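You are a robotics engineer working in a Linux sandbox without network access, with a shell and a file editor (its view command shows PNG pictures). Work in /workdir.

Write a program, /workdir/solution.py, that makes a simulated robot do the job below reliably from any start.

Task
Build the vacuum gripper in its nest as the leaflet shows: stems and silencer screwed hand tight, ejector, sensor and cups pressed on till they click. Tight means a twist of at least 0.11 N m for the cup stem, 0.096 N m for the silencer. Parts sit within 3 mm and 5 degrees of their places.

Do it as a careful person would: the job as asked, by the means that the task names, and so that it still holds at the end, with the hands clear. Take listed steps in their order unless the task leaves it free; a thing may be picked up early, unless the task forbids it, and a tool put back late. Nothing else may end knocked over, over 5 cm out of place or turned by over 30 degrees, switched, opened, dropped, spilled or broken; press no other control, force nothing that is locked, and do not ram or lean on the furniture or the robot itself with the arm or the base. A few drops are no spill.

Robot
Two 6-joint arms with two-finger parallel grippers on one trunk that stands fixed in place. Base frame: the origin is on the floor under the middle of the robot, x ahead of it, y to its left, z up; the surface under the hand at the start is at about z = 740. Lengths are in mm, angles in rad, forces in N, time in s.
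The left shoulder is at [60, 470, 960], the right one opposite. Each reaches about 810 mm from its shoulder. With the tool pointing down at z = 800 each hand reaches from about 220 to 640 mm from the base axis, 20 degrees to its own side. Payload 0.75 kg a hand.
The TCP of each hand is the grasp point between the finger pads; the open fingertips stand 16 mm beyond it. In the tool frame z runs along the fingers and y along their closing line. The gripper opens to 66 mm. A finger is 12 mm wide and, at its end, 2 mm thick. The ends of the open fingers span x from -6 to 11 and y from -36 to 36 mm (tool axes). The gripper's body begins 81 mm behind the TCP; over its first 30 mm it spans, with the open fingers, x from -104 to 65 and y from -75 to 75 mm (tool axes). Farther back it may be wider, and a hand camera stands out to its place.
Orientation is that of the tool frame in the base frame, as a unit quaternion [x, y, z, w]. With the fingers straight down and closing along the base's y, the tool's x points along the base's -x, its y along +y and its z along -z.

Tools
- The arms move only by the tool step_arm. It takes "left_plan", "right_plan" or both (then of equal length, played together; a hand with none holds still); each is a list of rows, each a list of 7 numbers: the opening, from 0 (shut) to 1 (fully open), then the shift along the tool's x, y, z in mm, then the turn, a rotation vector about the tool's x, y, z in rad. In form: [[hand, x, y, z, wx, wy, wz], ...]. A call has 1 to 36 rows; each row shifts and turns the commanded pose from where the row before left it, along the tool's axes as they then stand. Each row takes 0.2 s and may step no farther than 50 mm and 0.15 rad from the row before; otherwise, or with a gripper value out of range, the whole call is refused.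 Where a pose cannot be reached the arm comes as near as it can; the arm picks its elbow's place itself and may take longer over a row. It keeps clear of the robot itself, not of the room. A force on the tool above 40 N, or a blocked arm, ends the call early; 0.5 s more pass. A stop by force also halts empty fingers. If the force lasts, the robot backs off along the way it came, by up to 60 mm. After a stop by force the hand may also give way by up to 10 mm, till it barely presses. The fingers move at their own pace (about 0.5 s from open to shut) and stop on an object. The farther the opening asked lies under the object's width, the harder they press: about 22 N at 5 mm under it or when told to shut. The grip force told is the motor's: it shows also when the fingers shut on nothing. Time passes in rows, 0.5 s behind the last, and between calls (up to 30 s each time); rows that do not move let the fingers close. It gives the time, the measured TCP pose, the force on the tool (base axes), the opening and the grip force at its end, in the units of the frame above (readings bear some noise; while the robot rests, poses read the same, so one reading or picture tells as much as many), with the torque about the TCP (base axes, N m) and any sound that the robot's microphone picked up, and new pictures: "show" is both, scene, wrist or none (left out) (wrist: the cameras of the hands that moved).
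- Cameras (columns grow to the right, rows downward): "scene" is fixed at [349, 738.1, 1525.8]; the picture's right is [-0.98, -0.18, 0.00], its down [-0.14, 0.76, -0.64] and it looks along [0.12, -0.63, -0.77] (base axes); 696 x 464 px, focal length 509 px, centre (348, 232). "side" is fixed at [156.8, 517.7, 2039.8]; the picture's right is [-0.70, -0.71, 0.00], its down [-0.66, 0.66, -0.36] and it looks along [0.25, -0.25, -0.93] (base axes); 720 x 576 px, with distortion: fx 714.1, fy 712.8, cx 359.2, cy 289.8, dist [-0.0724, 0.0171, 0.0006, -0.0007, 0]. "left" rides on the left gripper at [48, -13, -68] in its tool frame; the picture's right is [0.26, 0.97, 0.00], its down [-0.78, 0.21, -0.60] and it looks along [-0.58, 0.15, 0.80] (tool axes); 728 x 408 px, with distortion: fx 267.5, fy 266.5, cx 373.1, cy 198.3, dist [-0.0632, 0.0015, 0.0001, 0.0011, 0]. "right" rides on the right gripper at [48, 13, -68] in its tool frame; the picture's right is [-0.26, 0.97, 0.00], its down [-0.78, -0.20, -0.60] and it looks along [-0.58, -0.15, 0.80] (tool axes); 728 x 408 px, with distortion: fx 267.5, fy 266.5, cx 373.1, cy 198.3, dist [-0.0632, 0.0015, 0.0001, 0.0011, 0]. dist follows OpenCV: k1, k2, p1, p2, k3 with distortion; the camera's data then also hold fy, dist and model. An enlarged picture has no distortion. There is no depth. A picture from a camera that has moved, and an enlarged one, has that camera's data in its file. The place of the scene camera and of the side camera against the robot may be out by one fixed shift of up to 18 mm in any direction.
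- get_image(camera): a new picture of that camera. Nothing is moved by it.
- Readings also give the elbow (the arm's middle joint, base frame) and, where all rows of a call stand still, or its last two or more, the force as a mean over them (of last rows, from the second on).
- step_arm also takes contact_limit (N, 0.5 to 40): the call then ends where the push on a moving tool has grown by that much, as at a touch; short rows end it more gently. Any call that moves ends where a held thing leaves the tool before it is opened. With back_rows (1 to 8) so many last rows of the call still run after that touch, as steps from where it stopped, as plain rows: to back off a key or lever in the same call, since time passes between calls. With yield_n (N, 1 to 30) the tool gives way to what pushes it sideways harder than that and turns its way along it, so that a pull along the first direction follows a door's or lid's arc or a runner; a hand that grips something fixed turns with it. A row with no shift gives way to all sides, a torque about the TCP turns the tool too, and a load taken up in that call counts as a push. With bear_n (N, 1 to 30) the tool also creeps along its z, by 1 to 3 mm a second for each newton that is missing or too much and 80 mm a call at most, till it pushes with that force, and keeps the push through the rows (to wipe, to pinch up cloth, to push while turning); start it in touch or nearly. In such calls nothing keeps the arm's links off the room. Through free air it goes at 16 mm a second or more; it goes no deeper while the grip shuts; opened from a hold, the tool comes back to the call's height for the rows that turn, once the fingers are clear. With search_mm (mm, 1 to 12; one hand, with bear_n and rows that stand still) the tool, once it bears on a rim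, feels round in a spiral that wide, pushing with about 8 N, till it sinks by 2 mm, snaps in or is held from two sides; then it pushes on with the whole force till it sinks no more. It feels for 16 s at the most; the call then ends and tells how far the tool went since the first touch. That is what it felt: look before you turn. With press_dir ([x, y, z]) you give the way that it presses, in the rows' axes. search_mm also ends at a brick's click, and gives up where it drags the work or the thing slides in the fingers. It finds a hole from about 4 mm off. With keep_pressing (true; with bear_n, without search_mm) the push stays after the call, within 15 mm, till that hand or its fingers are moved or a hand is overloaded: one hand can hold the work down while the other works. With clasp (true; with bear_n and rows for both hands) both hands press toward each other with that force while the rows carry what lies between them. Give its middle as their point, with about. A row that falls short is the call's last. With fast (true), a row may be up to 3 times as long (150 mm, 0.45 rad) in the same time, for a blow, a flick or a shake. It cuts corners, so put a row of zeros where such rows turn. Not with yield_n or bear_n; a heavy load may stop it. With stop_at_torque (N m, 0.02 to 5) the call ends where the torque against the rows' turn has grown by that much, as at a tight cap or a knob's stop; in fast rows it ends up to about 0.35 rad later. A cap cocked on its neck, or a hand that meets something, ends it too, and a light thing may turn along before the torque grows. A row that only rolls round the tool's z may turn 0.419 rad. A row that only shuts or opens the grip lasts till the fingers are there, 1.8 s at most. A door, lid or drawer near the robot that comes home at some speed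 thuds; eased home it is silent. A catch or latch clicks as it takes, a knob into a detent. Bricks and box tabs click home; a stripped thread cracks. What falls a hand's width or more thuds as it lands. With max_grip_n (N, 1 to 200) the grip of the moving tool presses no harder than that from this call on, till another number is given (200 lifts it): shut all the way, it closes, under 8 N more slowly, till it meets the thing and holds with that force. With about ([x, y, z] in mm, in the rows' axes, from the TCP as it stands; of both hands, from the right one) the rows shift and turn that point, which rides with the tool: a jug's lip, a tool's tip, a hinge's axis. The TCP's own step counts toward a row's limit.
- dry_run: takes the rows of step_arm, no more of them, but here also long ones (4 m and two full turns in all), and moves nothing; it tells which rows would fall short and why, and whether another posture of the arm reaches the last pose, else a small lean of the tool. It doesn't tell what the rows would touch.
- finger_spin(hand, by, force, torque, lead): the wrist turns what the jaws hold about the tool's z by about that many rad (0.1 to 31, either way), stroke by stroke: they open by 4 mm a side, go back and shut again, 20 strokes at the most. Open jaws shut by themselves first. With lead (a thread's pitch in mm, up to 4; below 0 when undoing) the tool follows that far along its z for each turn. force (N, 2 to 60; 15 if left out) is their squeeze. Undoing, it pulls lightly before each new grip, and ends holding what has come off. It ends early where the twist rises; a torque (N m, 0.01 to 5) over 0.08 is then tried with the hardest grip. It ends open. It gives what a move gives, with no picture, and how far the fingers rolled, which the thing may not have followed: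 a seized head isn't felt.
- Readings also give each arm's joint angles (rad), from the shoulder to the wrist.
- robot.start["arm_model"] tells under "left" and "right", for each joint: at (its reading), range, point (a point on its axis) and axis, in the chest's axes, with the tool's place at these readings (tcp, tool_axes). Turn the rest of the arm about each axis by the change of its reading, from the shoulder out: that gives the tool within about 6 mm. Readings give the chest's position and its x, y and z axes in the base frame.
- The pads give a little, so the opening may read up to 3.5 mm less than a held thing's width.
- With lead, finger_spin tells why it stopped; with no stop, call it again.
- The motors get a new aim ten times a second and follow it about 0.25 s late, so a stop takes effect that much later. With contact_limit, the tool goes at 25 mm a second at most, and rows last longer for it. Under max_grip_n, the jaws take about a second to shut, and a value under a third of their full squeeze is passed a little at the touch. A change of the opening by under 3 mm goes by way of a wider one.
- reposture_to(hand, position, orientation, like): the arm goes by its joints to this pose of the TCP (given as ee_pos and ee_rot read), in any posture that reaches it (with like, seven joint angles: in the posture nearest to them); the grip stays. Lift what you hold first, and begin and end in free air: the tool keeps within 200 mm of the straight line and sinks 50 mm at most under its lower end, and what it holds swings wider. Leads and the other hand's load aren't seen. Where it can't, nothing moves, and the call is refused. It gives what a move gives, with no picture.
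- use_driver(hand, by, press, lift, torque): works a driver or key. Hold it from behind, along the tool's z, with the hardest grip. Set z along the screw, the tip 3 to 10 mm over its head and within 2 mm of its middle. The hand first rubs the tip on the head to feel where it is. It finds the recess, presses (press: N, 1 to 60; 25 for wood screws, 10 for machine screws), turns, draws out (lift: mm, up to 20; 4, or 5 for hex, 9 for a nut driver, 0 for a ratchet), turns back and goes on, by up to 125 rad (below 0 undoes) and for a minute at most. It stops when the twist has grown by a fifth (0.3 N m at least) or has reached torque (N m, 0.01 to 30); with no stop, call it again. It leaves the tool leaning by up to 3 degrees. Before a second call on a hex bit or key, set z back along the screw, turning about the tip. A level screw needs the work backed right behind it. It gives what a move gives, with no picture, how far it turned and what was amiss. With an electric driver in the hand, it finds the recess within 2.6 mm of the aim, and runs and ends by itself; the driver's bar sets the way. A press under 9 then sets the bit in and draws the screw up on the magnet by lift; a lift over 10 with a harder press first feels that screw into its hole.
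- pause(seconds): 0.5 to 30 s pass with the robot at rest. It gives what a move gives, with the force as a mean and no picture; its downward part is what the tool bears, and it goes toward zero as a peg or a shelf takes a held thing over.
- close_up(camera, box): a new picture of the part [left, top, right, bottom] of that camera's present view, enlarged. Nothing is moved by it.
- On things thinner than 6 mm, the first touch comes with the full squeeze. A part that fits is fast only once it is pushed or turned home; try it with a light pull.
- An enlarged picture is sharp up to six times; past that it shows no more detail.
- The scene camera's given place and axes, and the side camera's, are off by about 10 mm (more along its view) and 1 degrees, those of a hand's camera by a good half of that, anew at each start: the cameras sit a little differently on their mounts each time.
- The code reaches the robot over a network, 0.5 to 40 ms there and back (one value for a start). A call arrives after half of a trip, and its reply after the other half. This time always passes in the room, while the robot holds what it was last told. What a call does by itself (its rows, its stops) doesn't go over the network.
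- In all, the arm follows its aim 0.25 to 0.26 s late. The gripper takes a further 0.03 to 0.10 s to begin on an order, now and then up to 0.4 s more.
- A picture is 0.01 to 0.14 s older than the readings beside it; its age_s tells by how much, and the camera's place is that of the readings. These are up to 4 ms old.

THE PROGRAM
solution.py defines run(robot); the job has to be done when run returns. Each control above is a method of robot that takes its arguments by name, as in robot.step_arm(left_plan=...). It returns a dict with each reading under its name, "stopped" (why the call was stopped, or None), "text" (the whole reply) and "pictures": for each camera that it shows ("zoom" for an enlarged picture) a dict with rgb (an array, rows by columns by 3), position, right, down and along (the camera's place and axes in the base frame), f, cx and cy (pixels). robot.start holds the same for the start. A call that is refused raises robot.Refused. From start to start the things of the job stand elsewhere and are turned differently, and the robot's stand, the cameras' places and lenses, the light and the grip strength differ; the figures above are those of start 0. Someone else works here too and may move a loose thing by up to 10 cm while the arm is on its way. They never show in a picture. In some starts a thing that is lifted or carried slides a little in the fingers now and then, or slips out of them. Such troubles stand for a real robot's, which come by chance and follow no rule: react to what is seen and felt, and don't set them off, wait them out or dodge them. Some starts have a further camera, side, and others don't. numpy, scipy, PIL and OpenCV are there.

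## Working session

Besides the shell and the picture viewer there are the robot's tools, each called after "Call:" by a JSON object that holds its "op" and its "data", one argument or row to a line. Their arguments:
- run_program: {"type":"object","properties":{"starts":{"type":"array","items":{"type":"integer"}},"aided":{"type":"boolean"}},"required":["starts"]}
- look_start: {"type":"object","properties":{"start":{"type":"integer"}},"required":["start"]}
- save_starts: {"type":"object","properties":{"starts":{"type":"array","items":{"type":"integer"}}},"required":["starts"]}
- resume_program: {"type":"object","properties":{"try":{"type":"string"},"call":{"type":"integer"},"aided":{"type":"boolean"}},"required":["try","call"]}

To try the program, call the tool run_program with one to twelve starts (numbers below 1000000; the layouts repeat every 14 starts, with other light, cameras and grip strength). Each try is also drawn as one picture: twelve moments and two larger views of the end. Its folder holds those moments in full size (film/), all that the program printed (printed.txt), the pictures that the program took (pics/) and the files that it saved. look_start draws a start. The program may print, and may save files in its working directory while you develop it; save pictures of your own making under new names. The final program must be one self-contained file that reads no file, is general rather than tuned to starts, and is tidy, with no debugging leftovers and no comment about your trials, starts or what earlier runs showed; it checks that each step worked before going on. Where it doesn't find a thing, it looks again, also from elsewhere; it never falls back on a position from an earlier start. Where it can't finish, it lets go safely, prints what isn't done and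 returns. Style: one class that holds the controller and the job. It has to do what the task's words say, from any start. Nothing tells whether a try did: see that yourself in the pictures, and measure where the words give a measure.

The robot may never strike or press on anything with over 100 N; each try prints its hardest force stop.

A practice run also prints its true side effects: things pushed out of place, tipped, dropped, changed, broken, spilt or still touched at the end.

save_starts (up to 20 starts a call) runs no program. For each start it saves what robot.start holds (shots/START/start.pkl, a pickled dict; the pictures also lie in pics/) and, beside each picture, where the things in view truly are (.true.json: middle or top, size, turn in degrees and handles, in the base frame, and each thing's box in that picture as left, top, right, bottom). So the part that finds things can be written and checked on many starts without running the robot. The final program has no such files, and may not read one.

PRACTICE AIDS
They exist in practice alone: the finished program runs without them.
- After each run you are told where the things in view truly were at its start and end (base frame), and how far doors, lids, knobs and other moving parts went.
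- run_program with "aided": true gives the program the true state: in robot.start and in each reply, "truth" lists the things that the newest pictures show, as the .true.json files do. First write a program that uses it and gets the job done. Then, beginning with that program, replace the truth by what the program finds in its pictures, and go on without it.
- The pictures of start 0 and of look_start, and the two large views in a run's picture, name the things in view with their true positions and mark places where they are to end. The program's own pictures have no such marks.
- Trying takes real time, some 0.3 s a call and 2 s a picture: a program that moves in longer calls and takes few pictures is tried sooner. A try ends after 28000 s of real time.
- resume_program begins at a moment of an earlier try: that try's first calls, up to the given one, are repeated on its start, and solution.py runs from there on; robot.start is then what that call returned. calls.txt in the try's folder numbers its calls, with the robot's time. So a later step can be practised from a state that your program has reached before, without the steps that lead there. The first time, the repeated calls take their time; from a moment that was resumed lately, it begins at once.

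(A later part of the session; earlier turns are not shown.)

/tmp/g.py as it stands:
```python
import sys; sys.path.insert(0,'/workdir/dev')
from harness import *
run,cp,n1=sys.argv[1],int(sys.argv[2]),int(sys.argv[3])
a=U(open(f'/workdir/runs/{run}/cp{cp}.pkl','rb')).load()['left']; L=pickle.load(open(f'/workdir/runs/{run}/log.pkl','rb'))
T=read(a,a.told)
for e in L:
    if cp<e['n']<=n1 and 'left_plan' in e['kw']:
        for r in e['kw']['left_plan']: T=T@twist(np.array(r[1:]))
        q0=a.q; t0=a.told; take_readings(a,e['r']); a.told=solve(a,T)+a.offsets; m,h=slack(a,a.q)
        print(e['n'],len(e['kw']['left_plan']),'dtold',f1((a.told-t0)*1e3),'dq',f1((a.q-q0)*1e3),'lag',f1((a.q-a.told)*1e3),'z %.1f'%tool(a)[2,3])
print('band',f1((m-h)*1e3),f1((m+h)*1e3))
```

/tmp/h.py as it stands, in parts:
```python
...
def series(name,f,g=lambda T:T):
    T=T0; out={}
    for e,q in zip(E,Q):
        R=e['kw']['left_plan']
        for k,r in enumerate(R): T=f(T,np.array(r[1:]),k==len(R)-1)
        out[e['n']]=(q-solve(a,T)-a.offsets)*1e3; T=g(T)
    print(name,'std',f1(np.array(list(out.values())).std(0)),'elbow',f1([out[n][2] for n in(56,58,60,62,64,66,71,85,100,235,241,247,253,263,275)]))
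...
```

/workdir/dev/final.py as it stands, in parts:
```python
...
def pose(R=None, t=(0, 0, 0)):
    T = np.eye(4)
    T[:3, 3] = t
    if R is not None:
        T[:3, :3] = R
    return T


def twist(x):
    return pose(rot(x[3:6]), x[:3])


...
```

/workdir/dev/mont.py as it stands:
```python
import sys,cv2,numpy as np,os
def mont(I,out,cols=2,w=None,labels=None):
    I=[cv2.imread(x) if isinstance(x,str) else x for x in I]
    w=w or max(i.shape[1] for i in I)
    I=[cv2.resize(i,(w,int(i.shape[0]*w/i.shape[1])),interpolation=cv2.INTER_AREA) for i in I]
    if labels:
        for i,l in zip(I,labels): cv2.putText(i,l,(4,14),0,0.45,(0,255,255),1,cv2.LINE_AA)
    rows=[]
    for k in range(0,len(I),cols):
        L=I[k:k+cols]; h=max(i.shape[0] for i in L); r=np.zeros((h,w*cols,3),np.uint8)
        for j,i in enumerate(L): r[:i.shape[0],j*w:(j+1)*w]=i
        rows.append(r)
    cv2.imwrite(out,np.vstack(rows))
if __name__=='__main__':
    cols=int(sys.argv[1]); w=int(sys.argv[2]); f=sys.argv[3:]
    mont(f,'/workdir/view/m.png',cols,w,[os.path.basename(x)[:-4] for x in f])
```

```bash
cd /workdir; cat runs/025_start0/dev.txt | cut -c1-215 | sed -n '106,400p' | grep -v "aim " | awk 'NR<75'
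```

```text
#401 t672   mouth stem:0.73/3.21/290 fram:0.59/2.73/145 tip [-1.9 1.4 -2.4] tilt [-1.3 -3.5] dH [-0.1 0.1 0.0] dF [-0.1 1.5 -1.2] ft 0.1 [570, 230, 812] y-135 t4 z[791, 834]
#404 t674   mouth fram:0.99/0.00/252 stem:0.68/3.27/271 fram:0.57/3.06/152 tip [-2.3 2.2 -1.7] tilt [-1.7 -3.4] dH [-0.0 -0.0 -0.1] dF [-1.8 1.8 1.6] ft 0.1 [568, 230, 815] y-135 t4 z[793, 836]
#410 t679   mouth stem:0.69/3.03/274 fram:0.70/2.98/224 tip [-2.6 2.6 -0.8] tilt [2.5 -2.6] dH [0.0 -0.0 -0.1] dF [-0.5 -0.0 1.7] ft 0.1 [569, 231, 817] y-133 t3 z[796, 838]
#415 t682   mouth stem:0.70/3.12/279 fram:0.62/2.83/160 tip [-1.7 0.5 -3.5] tilt [1.3 -2.7] dH [-0.1 -0.1 0.1] dF [0.0 -0.3 -0.5] ft 0.1 [570, 229, 814] y-134 t3 z[793, 836]
#420 t686   mouth stem:0.70/3.23/279 fram:0.76/2.99/204 tip [-1.5 0.7 -3.4] tilt [0.6 -3.2] dH [-0.0 0.1 0.1] dF [0.5 -0.1 0.1] ft 0.1 [570, 229, 814] y-134 t3 z[793, 836]
#426 t690   mouth stem:0.69/3.09/276 fram:0.74/2.79/172 tip [-1.2 0.8 -3.8] tilt [0.0 -3.4] dH [-0.1 0.1 -0.0] dF [-0.2 1.1 -1.6] ft 0.2 [570, 230, 813] y-134 t3 z[791, 834]
#449 t793   screw 4.31 turns 12 -6 2 -2 -1 -2 10 2 3 -1 7 2 1 19 42
#456 t801   height 0.64 fram:0.98/0.00/348 fram:0.76/2.81/289 stem:0.68/2.32/353 [572, 229, 807] y-139 t0 z[786, 827] frame [524, 150, 771] y-89 t0 z[748, 794]
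#459 t806 CHECKPOINT stem [-49.  78.] real 1123
#462 t809  identify left stem [376.5 338.3 778.0] stem:0.73/2.71/371 sile:0.27/1.13/100 [379.4 334.9 759.2] [386, 339, 771] y-101 t0 z[750, 791]
#462 t809  take left lean 0 turn 0
#475 t823  taken w 20.5 stem:0.65/2.36/335 stem:0.71/3.38/316 [1.1 -0.7 0.4 -1.0 0.9 2.0] [0.5 -1.4 -2.0] [378, 334, 823] y-100 t3 z[802, 844]
#475 t823 CHECKPOINT held real 1147
#475 t823  engage lean 0 [-100.0 0.0 100.0]
#478 t826   mouth fram:0.89/0.00/122 stem:0.77/3.25/341 fram:0.79/3.29/448 tip [-2.3 -4.4 18.2] tilt [0.1 -1.0] dH [0.1 0.0 -0.1] dF [-1.1 -1.2 0.1] ft 0.5 [472, 222, 833] y-107 t1 z[812, 853]
#480 t828   mouth stem:0.76/3.22/341 fram:0.79/3.31/456 tip [0.4 -0.3 4.9] tilt [-0.6 -1.4] dH [0.0 0.0 -0.2] dF [-0.3 0.1 0.1] ft 0.4 [474, 226, 820] y-107 t1 z[799, 840]
#485 t832   mouth stem:0.75/3.03/330 fram:0.80/3.12/454 tip [0.8 0.1 5.0] tilt [-2.1 -4.0] dH [-0.0 0.0 0.2] dF [0.2 0.0 0.4] ft 0.3 [474, 226, 820] y-109 t4 z[799, 841]
#490 t835   mouth stem:0.78/3.05/346 fram:0.82/3.24/467 tip [0.7 -1.1 6.7] tilt [-3.8 -6.0] dH [0.0 -0.0 -0.2] dF [-0.4 -0.4 -0.2] ft 0.4 [473, 223, 821] y-111 t7 z[800, 843]
#496 t841   mouth stem:0.73/2.92/327 fram:0.86/3.34/431 tip [-2.4 -1.2 -0.3] tilt [-4.5 -9.2] dH [-0.1 -0.1 0.0] dF [0.1 0.5 -0.6] ft 0.4 [470, 223, 814] y-113 t10 z[792, 836]
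#499 t844   mouth fram:0.98/0.00/89 stem:0.74/2.99/329 fram:0.79/3.40/391 tip [-4.2 -2.1 1.2] tilt [-4.5 -9.6] dH [0.0 0.0 0.0] dF [-1.5 -1.2 -0.1] ft 0.5 [469, 221, 816] y-113 t10 z[793, 838]
#505 t849   mouth stem:0.74/3.11/326 fram:0.78/3.09/445 tip [-3.1 -0.3 0.3] tilt [1.1 -2.7] dH [0.0 0.0 -0.0] dF [0.2 0.1 0.6] ft 0.4 [472, 226, 815] y-108 t3 z[794, 836]
#510 t853   mouth stem:0.76/3.04/330 fram:0.81/3.19/444 tip [-0.7 -1.6 -0.8] tilt [-0.5 -3.6] dH [-0.0 0.0 0.0] dF [-0.2 0.0 -0.3] ft 0.5 [473, 224, 814] y-109 t4 z[793, 835]
#515 t856   mouth stem:0.75/2.99/331 fram:0.82/3.14/449 tip [-1.2 -1.5 -0.8] tilt [-1.2 -4.8] dH [-0.0 -0.0 0.0] dF [0.2 -0.0 0.4] ft 0.4 [473, 224, 814] y-110 t5 z[793, 836]
#521 t861   mouth stem:0.74/3.00/324 fram:0.77/3.22/429 tip [0.3 1.6 -3.3] tilt [-2.2 -6.8] dH [0.0 0.1 0.1] dF [-0.3 -0.2 -0.2] ft 0.3 [473, 226, 812] y-111 t7 z[790, 834]
#544 t964   screw 4.31 turns -2 4 5 0 4 2 6 1 -4 4 8 5 6 17 37
#551 t971   height 0.78 fram:0.97/0.00/340 fram:0.82/3.34/700 stem:0.74/3.07/387 [476, 229, 807] y-115 t0 z[786, 827] frame [524, 150, 771] y-91 t0 z[748, 794]
#554 t976 CHECKPOINT cup [ 49. -78.] real 1379
#558 t980  identify right cup [503.0 -82.3 778.0] cup:0.72/3.16/360 [501.5 -84.6 758.3] [495, -74, 773] y-76 t0 z[758, 787]
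#560 t983  take right lean 0 turn 20
#569 t994  taken w 32.2 cup:0.63/3.35/233 cup:0.72/2.79/274 [-0.4 -0.7 -0.6 -0.8 0.2 -2.0] [0.6 -0.1 0.6] [496, -74, 827] y-77 t0 z[812, 842]
#579 t1007  set down [380.0 0.0 740.0] cup:0.80/3.30/301
#583 t1012  identify left cup [358.7 4.7 778.0] cup:0.72/3.34/287 [359.9 0.8 742.3] [370, 7, 755] y-81 t0 z[740, 769]
#583 t1012  take left lean 20 turn 0
#596 t1028  taken w 0.0 cup:0.75/3.04/369 None None [431, 18, 754] y-84 t66 z[725, 782]
#596 t1028 TROUBLE the fingers missed the cup
#599 t1032 CHECKPOINT cup [ 49. -78.] real 1454
#603 t1037  identify right cup [491.2 -22.1 778.0] cup:0.75/2.79/266 [487.2 -20.5 758.6] [479, -10, 773] y-76 t0 z[758, 787]
#607 t1043  identify left cup [470.7 -18.6 778.0] cup:0.76/3.39/378 [469.2 -16.1 759.8] [479, -10, 773] y-76 t0 z[758, 787]
#607 t1043  take left lean 20 turn -12
#623 t1059  taken w 30.1 cup:0.79/3.16/387 cup:0.85/3.17/405 [-4.0 4.5 4.3 -0.8 2.8 1.7] [-0.1 0.2 -1.8] [485, -11, 822] y-77 t1 z[807, 837]
#623 t1059 CHECKPOINT held real 1484
#623 t1059  engage lean 20 [-32.0 0.0 32.0]
#626 t1062   mouth fram:1.00/0.00/42 cup:0.77/3.14/370 fram:0.71/2.44/488 tip [10.6 5.1 13.4] tilt [-0.6 -1.2] dH [-0.0 0.1 0.0] dF [-0.5 -1.2 -0.3] ft 0.2 [583, 75, 854] y-52 t2 z[839, 870]
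#631 t1067   mouth cup:0.82/3.42/396 fram:0.75/2.99/500 tip [6.4 -2.8 1.4] tilt [-3.8 -3.6] dH [-0.1 -0.0 0.1] dF [-1.2 0.8 1.3] ft 0.3 [577, 67, 844] y-55 t5 z[827, 860]
#635 t1071    ?? ['left hand out of reach, approached as far as the arm can: row 1 (row 1: joint 2 at its end (1 is at the shoulder); short by 9.0 mm and 0.035 rad)']
#636 t1071   mouth cup:0.80/3.53/385 fram:0.69/2.68/461 tip [4.3 -6.3 30.9] tilt [-2.8 -4.5] dH [0.0 0.0 -0.0] dF [2.6 -2.8 -0.1] ft 0.1 [575, 63, 873] y-57 t5 z[856, 890]
#641 t1074   mouth cup:0.83/3.29/398 fram:0.72/2.74/517 tip [1.6 -5.6 5.9] tilt [-1.8 -5.5] dH [-0.0 -0.0 0.0] dF [1.2 -0.6 2.2] ft 0.1 [573, 64, 847] y-58 t6 z[829, 864]
#647 t1080   mouth cup:0.81/3.33/380 fram:0.66/2.66/435 tip [4.2 -16.7 19.8] tilt [-4.9 -5.9] dH [-0.9 1.3 -0.5] dF [-0.5 0.5 -2.5] ft 0.1 [575, 53, 861] y-63 t8 z[843, 879]
#649 t1083 TROUBLE the frame is not seen
#649 t1083 CHECKPOINT cup [ 49. -78.] real 1525
#649 t1083 CHECKPOINT held real 1525
#649 t1083  engage lean 20 [-32.0 0.0 32.0]
#652 t1085   mouth fram:1.00/0.00/55 cup:0.82/3.40/387 fram:0.75/2.86/536 tip [1.7 -4.1 11.6] tilt [0.3 2.4] dH [-0.1 0.0 0.0] dF [-1.1 -0.8 -0.2] ft 0.2 [574, 67, 853] y-55 t2 z[837, 869]
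#657 t1090   mouth cup:0.83/3.25/390 fram:0.76/2.82/510 tip [0.2 -8.4 1.5] tilt [-1.5 9.7] dH [0.0 -0.0 -0.0] dF [-0.4 0.0 0.7] ft 0.2 [571, 65, 843] y-55 t9 z[824, 861]
#662 t1093   mouth cup:0.82/3.21/387 fram:0.74/2.86/497 tip [0.1 -8.6 0.5] tilt [-5.5 6.1] dH [0.0 -0.0 -0.0] dF [0.2 -0.4 -0.3] ft 0.6 [570, 63, 842] y-59 t8 z[824, 859]
#667 t1097   mouth cup:0.81/3.16/381 fram:0.73/2.92/499 tip [-0.1 -9.5 0.1] tilt [-9.2 2.3] dH [0.0 0.0 -0.0] dF [-0.1 0.1 -0.0] ft 0.8 [569, 61, 841] y-64 t9 z[823, 860]
#673 t1102   mouth cup:0.79/3.09/373 fram:0.65/2.94/461 tip [-3.0 -18.6 -2.8] tilt [-14.5 -1.6] dH [-0.0 -0.0 0.0] dF [0.5 0.4 0.2] ft 0.2 [566, 52, 838] y-70 t14 z[818, 858]
#676 t1104   mouth fram:1.00/0.00/41 cup:0.82/3.24/383 fram:0.71/3.16/467 tip [-3.0 -26.0 -1.0] tilt [-15.2 -0.4] dH [0.0 -0.0 0.0] dF [-0.9 -0.6 0.5] ft 0.1 [566, 45, 840] y-70 t15 z[820, 860]
#682 t1111   mouth cup:0.80/3.42/380 fram:0.74/3.04/513 tip [-3.2 -12.7 -2.4] tilt [-1.0 8.5] dH [0.0 0.0 0.0] dF [-0.3 0.7 0.2] ft 0.1 [568, 61, 839] y-56 t8 z[821, 857]
#687 t1114   mouth cup:0.82/3.11/389 fram:0.72/3.08/472 tip [-5.1 -11.5 -9.5] tilt [-8.4 -0.1] dH [0.1 0.0 -0.1] dF [0.9 0.2 -0.1] ft 0.3 [566, 60, 832] y-64 t8 z[814, 850]
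#692 t1118   mouth cup:0.81/3.12/382 fram:0.70/3.15/483 tip [-5.2 -11.3 -8.0] tilt [-15.3 -7.0] dH [-0.1 -0.0 0.1] dF [1.0 0.6 0.3] ft 0.1 [565, 59, 834] y-69 t17 z[814, 853]
#698 t1123   mouth cup:0.78/3.38/368 fram:0.62/3.32/470 tip [-3.8 -12.8 -5.4] tilt [-21.2 -11.5] dH [-0.1 0.0 0.1] dF [0.4 -0.2 -0.6] ft 0.3 [566, 57, 835] y-73 t25 z[812, 857]
#701 t1126   mouth fram:1.00/0.00/55 cup:0.81/3.34/381 fram:0.66/3.27/483 tip [-5.1 -20.0 -4.0] tilt [-21.2 -10.0] dH [0.0 0.0 -0.0] dF [1.2 0.6 0.2] ft 0.3 [565, 50, 836] y-73 t24 z[814, 858]
#707 t1133   mouth cup:0.80/3.30/379 fram:0.77/2.90/533 tip [-1.6 -8.4 1.3] tilt [-2.8 8.4] dH [0.0 0.0 -0.0] dF [0.2 0.6 0.4] ft 0.2 [572, 66, 843] y-56 t8 z[825, 861]
#712 t1136   mouth cup:0.80/3.25/383 fram:0.75/2.92/508 tip [-1.7 -8.1 0.4] tilt [-7.2 3.8] dH [0.0 -0.0 -0.0] dF [-0.1 -0.5 -0.6] ft 0.3 [571, 65, 842] y-61 t8 z[824, 860]
#717 t1140   mouth cup:0.81/3.10/387 fram:0.76/2.98/517 tip [-1.6 -8.2 -0.1] tilt [-12.0 -0.6] dH [0.0 0.0 -0.0] dF [-0.7 -0.6 0.0] ft 0.7 [570, 63, 841] y-65 t12 z[822, 860]
#723 t1145   mouth cup:0.82/3.26/384 fram:0.68/3.21/493 tip [-2.1 -13.4 -4.9] tilt [-15.9 -3.7] dH [0.0 -0.0 -0.0] dF [0.5 0.8 0.2] ft 0.3 [569, 58, 836] y-68 t16 z[816, 855]
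#726 t1148   mouth fram:1.00/0.00/53 cup:0.80/3.16/381 fram:0.66/3.17/461 tip [-2.5 -19.9 -4.3] tilt [-16.4 -2.5] dH [0.1 -0.0 -0.1] dF [1.6 0.9 0.3] ft 0.2 [568, 52, 836] y-68 t16 z[816, 857]
#732 t1154   mouth cup:0.80/3.24/382 fram:0.77/2.87/528 tip [1.5 -8.2 1.3] tilt [-3.2 8.2] dH [-0.0 0.0 0.1] dF [-0.2 0.2 0.2] ft 0.2 [575, 66, 843] y-56 t8 z[825, 860]
#737 t1158   mouth cup:0.82/3.31/390 fram:0.74/2.93/500 tip [0.7 -8.2 0.7] tilt [-6.7 4.0] dH [0.0 0.0 -0.0] dF [0.1 -0.3 -0.2] ft 0.1 [574, 65, 842] y-60 t7 z[824, 860]
#742 t1161   mouth cup:0.80/3.26/381 fram:0.76/2.92/511 tip [0.6 -6.8 0.7] tilt [-10.2 -0.5] dH [-0.0 0.0 0.1] dF [-0.2 0.1 0.1] ft 0.2 [573, 66, 842] y-64 t10 z[824, 861]
#748 t1166   mouth cup:0.82/3.05/392 fram:0.77/3.11/526 tip [0.8 -12.2 -5.5] tilt [-12.8 -1.7] dH [0.0 0.0 -0.1] dF [0.1 -0.2 -0.2] ft 0.3 [572, 60, 836] y-66 t13 z[817, 855]
#751 t1169   mouth fram:1.00/0.00/46 cup:0.79/3.01/374 fram:0.65/2.95/442 tip [2.1 -18.8 -4.5] tilt [-13.7 -0.3] dH [0.0 -0.0 -0.0] dF [1.1 0.6 0.5] ft 0.3 [574, 53, 836] y-66 t13 z[817, 856]
#757 t1175   mouth cup:0.82/3.27/391 fram:0.76/2.86/511 tip [0.5 -8.8 1.0] tilt [-3.0 7.4] dH [-0.0 0.0 0.1] dF [0.1 0.5 -0.1] ft 0.1 [574, 66, 843] y-56 t8 z[825, 860]
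```

```bash
cd /workdir; cat >> /tmp/h.py <<'E'
print('=====')
def deg(r,k): return (r/DEG).round(k)*DEG
for k in (1,2,3): series('r1 deg%d'%k,lambda T,r,l:T@twist(np.r_[r[:3].round(1),deg(r[3:],k)]))
series('base r1',lambda T,r,l:pose(T[:3,:3]@rot(r[3:]),T[:3,3]+(T[:3,:3]@r[:3]).round(1)))
series('trunc',lambda T,r,l:T@twist(np.r_[np.trunc(r[:3]*10)/10,r[3:]]))
for d in (.5,1,2): series('rollonly %.1f'%d,lambda T,r,l:T@twist(np.r_[r[:3]*0,0,0,r[5]] if np.linalg.norm(r[:3])<d and np.linalg.norm(r[3:5])<.002 and abs(r[5])>.1 else r))
for w in (.05,.1,.2,.3,.5):
  series('frac after %.2f'%w,lambda T,r,l:T@twist(np.r_[rot(r[3:]*w)@r[:3],r[3:]] if np.linalg.norm(r[:3])<2 else r))
E
python3 /tmp/h.py | sed -n '/=====/,$p'; grep -n "??" runs/025_start0/dev.txt | cut -c1-200 | head -5
```

```text
=====
r1 deg1 std [14.2 44.2 69.3 53.3 59.3 64.0] elbow [13.7 9.2 6.7 1.7 3.8 -1.0 -0.1 10.1 -14.3 60.3 80.8 88.5 71.3 48.6 18.8]
r1 deg2 std [4.5 19.1 33.2 18.1 25.0 8.8] elbow [8.3 5.7 5.1 2.1 6.2 3.4 3.0 27.9 -0.4 21.9 33.7 38.4 44.2 35.8 31.3]
r1 deg3 std [4.8 19.9 32.1 14.0 24.6 9.8] elbow [8.0 5.2 4.3 1.0 4.9 1.7 0.9 22.2 -1.8 25.2 35.0 39.9 44.7 37.0 28.7]
base r1 std [8.4 22.8 31.3 11.0 23.7 14.4] elbow [9.4 3.2 -1.1 -7.9 -7.4 -14.0 -19.8 -21.1 -29.0 16.9 19.2 16.5 23.5 12.8 13.2]
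trunc std [8.2 33.0 64.9 13.9 36.6 15.6] elbow [12.8 12.4 14.0 13.2 19.7 19.2 17.3 27.0 4.4 191.8 197.8 187.5 133.5 65.9 3.6]
rollonly 0.5 std [30.1 135.3 268.1 24.7 125.2 47.4] elbow [57.9 95.4 137.8 181.6 237.6 293.4 356.1 259.2 275.1 191.8 197.8 194.9 199.4 187.2 173.1]
rollonly 1.0 std [23.2 110.5 214.2 24.2 107.1 43.8] elbow [43.6 53.0 64.7 74.2 91.5 102.1 111.9 259.2 98.6 191.8 197.8 194.9 199.4 187.2 173.1]
rollonly 2.0 std [11.9 61.7 115.3 21.8 68.0 26.5] elbow [39.5 39.7 41.8 41.6 48.6 48.8 52.1 138.8 47.8 191.8 197.8 194.9 199.4 187.2 173.1]
frac after 0.05 std [7.1 23.9 29.9 11.4 19.2 12.3] elbow [3.0 -4.9 -11.0 -19.5 -20.8 -29.1 -35.4 -44.4 -37.5 -15.5 -9.7 -10.2 -5.1 -15.0 -25.0]
frac after 0.10 std [7.2 28.1 38.3 11.5 21.1 12.6] elbow [2.3 -6.7 -13.9 -23.5 -25.9 -35.3 -42.6 -56.4 -44.4 -29.5 -19.1 -14.9 -5.0 -8.3 -11.6]
frac after 0.20 std [7.6 37.5 57.5 12.1 27.6 13.8] elbow [0.9 -10.3 -19.7 -31.5 -36.0 -47.6 -56.9 -79.7 -58.1 -56.2 -37.2 -24.0 -4.7 5.2 16.8]
frac after 0.30 std [8.2 46.9 76.3 13.1 35.2 15.6] elbow [-0.6 -13.9 -25.5 -39.4 -46.0 -59.7 -70.9 -101.9 -71.7 -81.4 -54.6 -33.0 -4.4 19.3 47.6]
frac after 0.50 std [9.7 65.3 113.0 15.9 51.4 20.6] elbow [-3.3 -21.1 -36.9 -54.9 -65.6 -83.3 -98.3 -143.9 -98.1 -128.1 -87.4 -50.3 -3.8 49.1 119.9]
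159:#635 t1071    ?? ['left hand out of reach, approached as far as the arm can: row 1 (row 1: joint 2 at its end (1 is at the shoulder); short by 9.0 mm and 0.035 rad)']
```

```bash
cd /workdir/runs/025_start0; python3 ../../dev/mont.py 4 470 o0043_mouth.jpg o0054_mouth.jpg o0222_mouth.jpg o0233_mouth.jpg o0327_mouth.jpg o0380_mouth.jpg o0380_mouth1.jpg o0355_height1.jpg o0626_mouth.jpg o0626_mouth1.jpg o0641_mouth.jpg o0596_take.jpg; cd /workdir; python3 /tmp/g.py 025_start0 554 597 | tail -12 | cut -d' ' -f1,2,10-
```

```text
587 2 dq [19.0 0.2 -3.7 -31.5 -0.5 17.6] lag [10.0 58.9 -40.3 -20.1 30.4 26.6] z 799.8
588 2 dq [-8.2 -1.0 2.9 -8.5 -6.6 -3.3] lag [12.8 59.6 -42.2 -12.8 31.0 25.7] z 799.9
589 3 dq [14.3 -0.1 6.0 -28.5 -9.0 12.9] lag [7.6 61.3 -41.2 -17.0 29.4 23.4] z 798.8
590 2 dq [-0.4 -0.2 9.7 -24.0 -12.3 -1.3] lag [15.0 62.6 -35.9 -17.4 23.5 21.7] z 796.9
591 4 dq [-21.5 50.6 1.2 84.3 -38.4 -21.2] lag [13.2 30.5 -25.4 -27.2 27.4 32.2] z 770.1
592 2 dq [15.4 1.3 -9.5 -32.0 -6.2 18.0] lag [8.3 46.9 -35.5 -20.9 29.1 28.6] z 772.9
593 3 dq [-2.5 -0.2 12.5 -27.9 -25.3 3.3] lag [14.5 52.1 -38.5 -21.1 28.4 26.4] z 771.0
594 3 dq [12.6 -0.8 10.7 -37.8 -18.1 23.2] lag [7.2 56.0 -41.6 -23.5 32.1 31.5] z 769.7
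595 3 dq [1.1 0.1 10.0 -30.2 -15.6 8.5] lag [7.3 59.2 -41.6 -19.0 31.9 25.3] z 767.9
596 3 dq [1.2 -0.4 2.7 -0.5 -1.7 -2.0] lag [8.6 58.8 -38.9 -19.5 30.2 23.3] z 767.4
597 3 dq [-0.1 0.9 -22.9 -15.2 7.8 0.4] lag [9.2 29.9 -24.2 -20.8 24.1 27.1] z 773.8
band [2.3 2.2 3.6 12.4 28.3]
```

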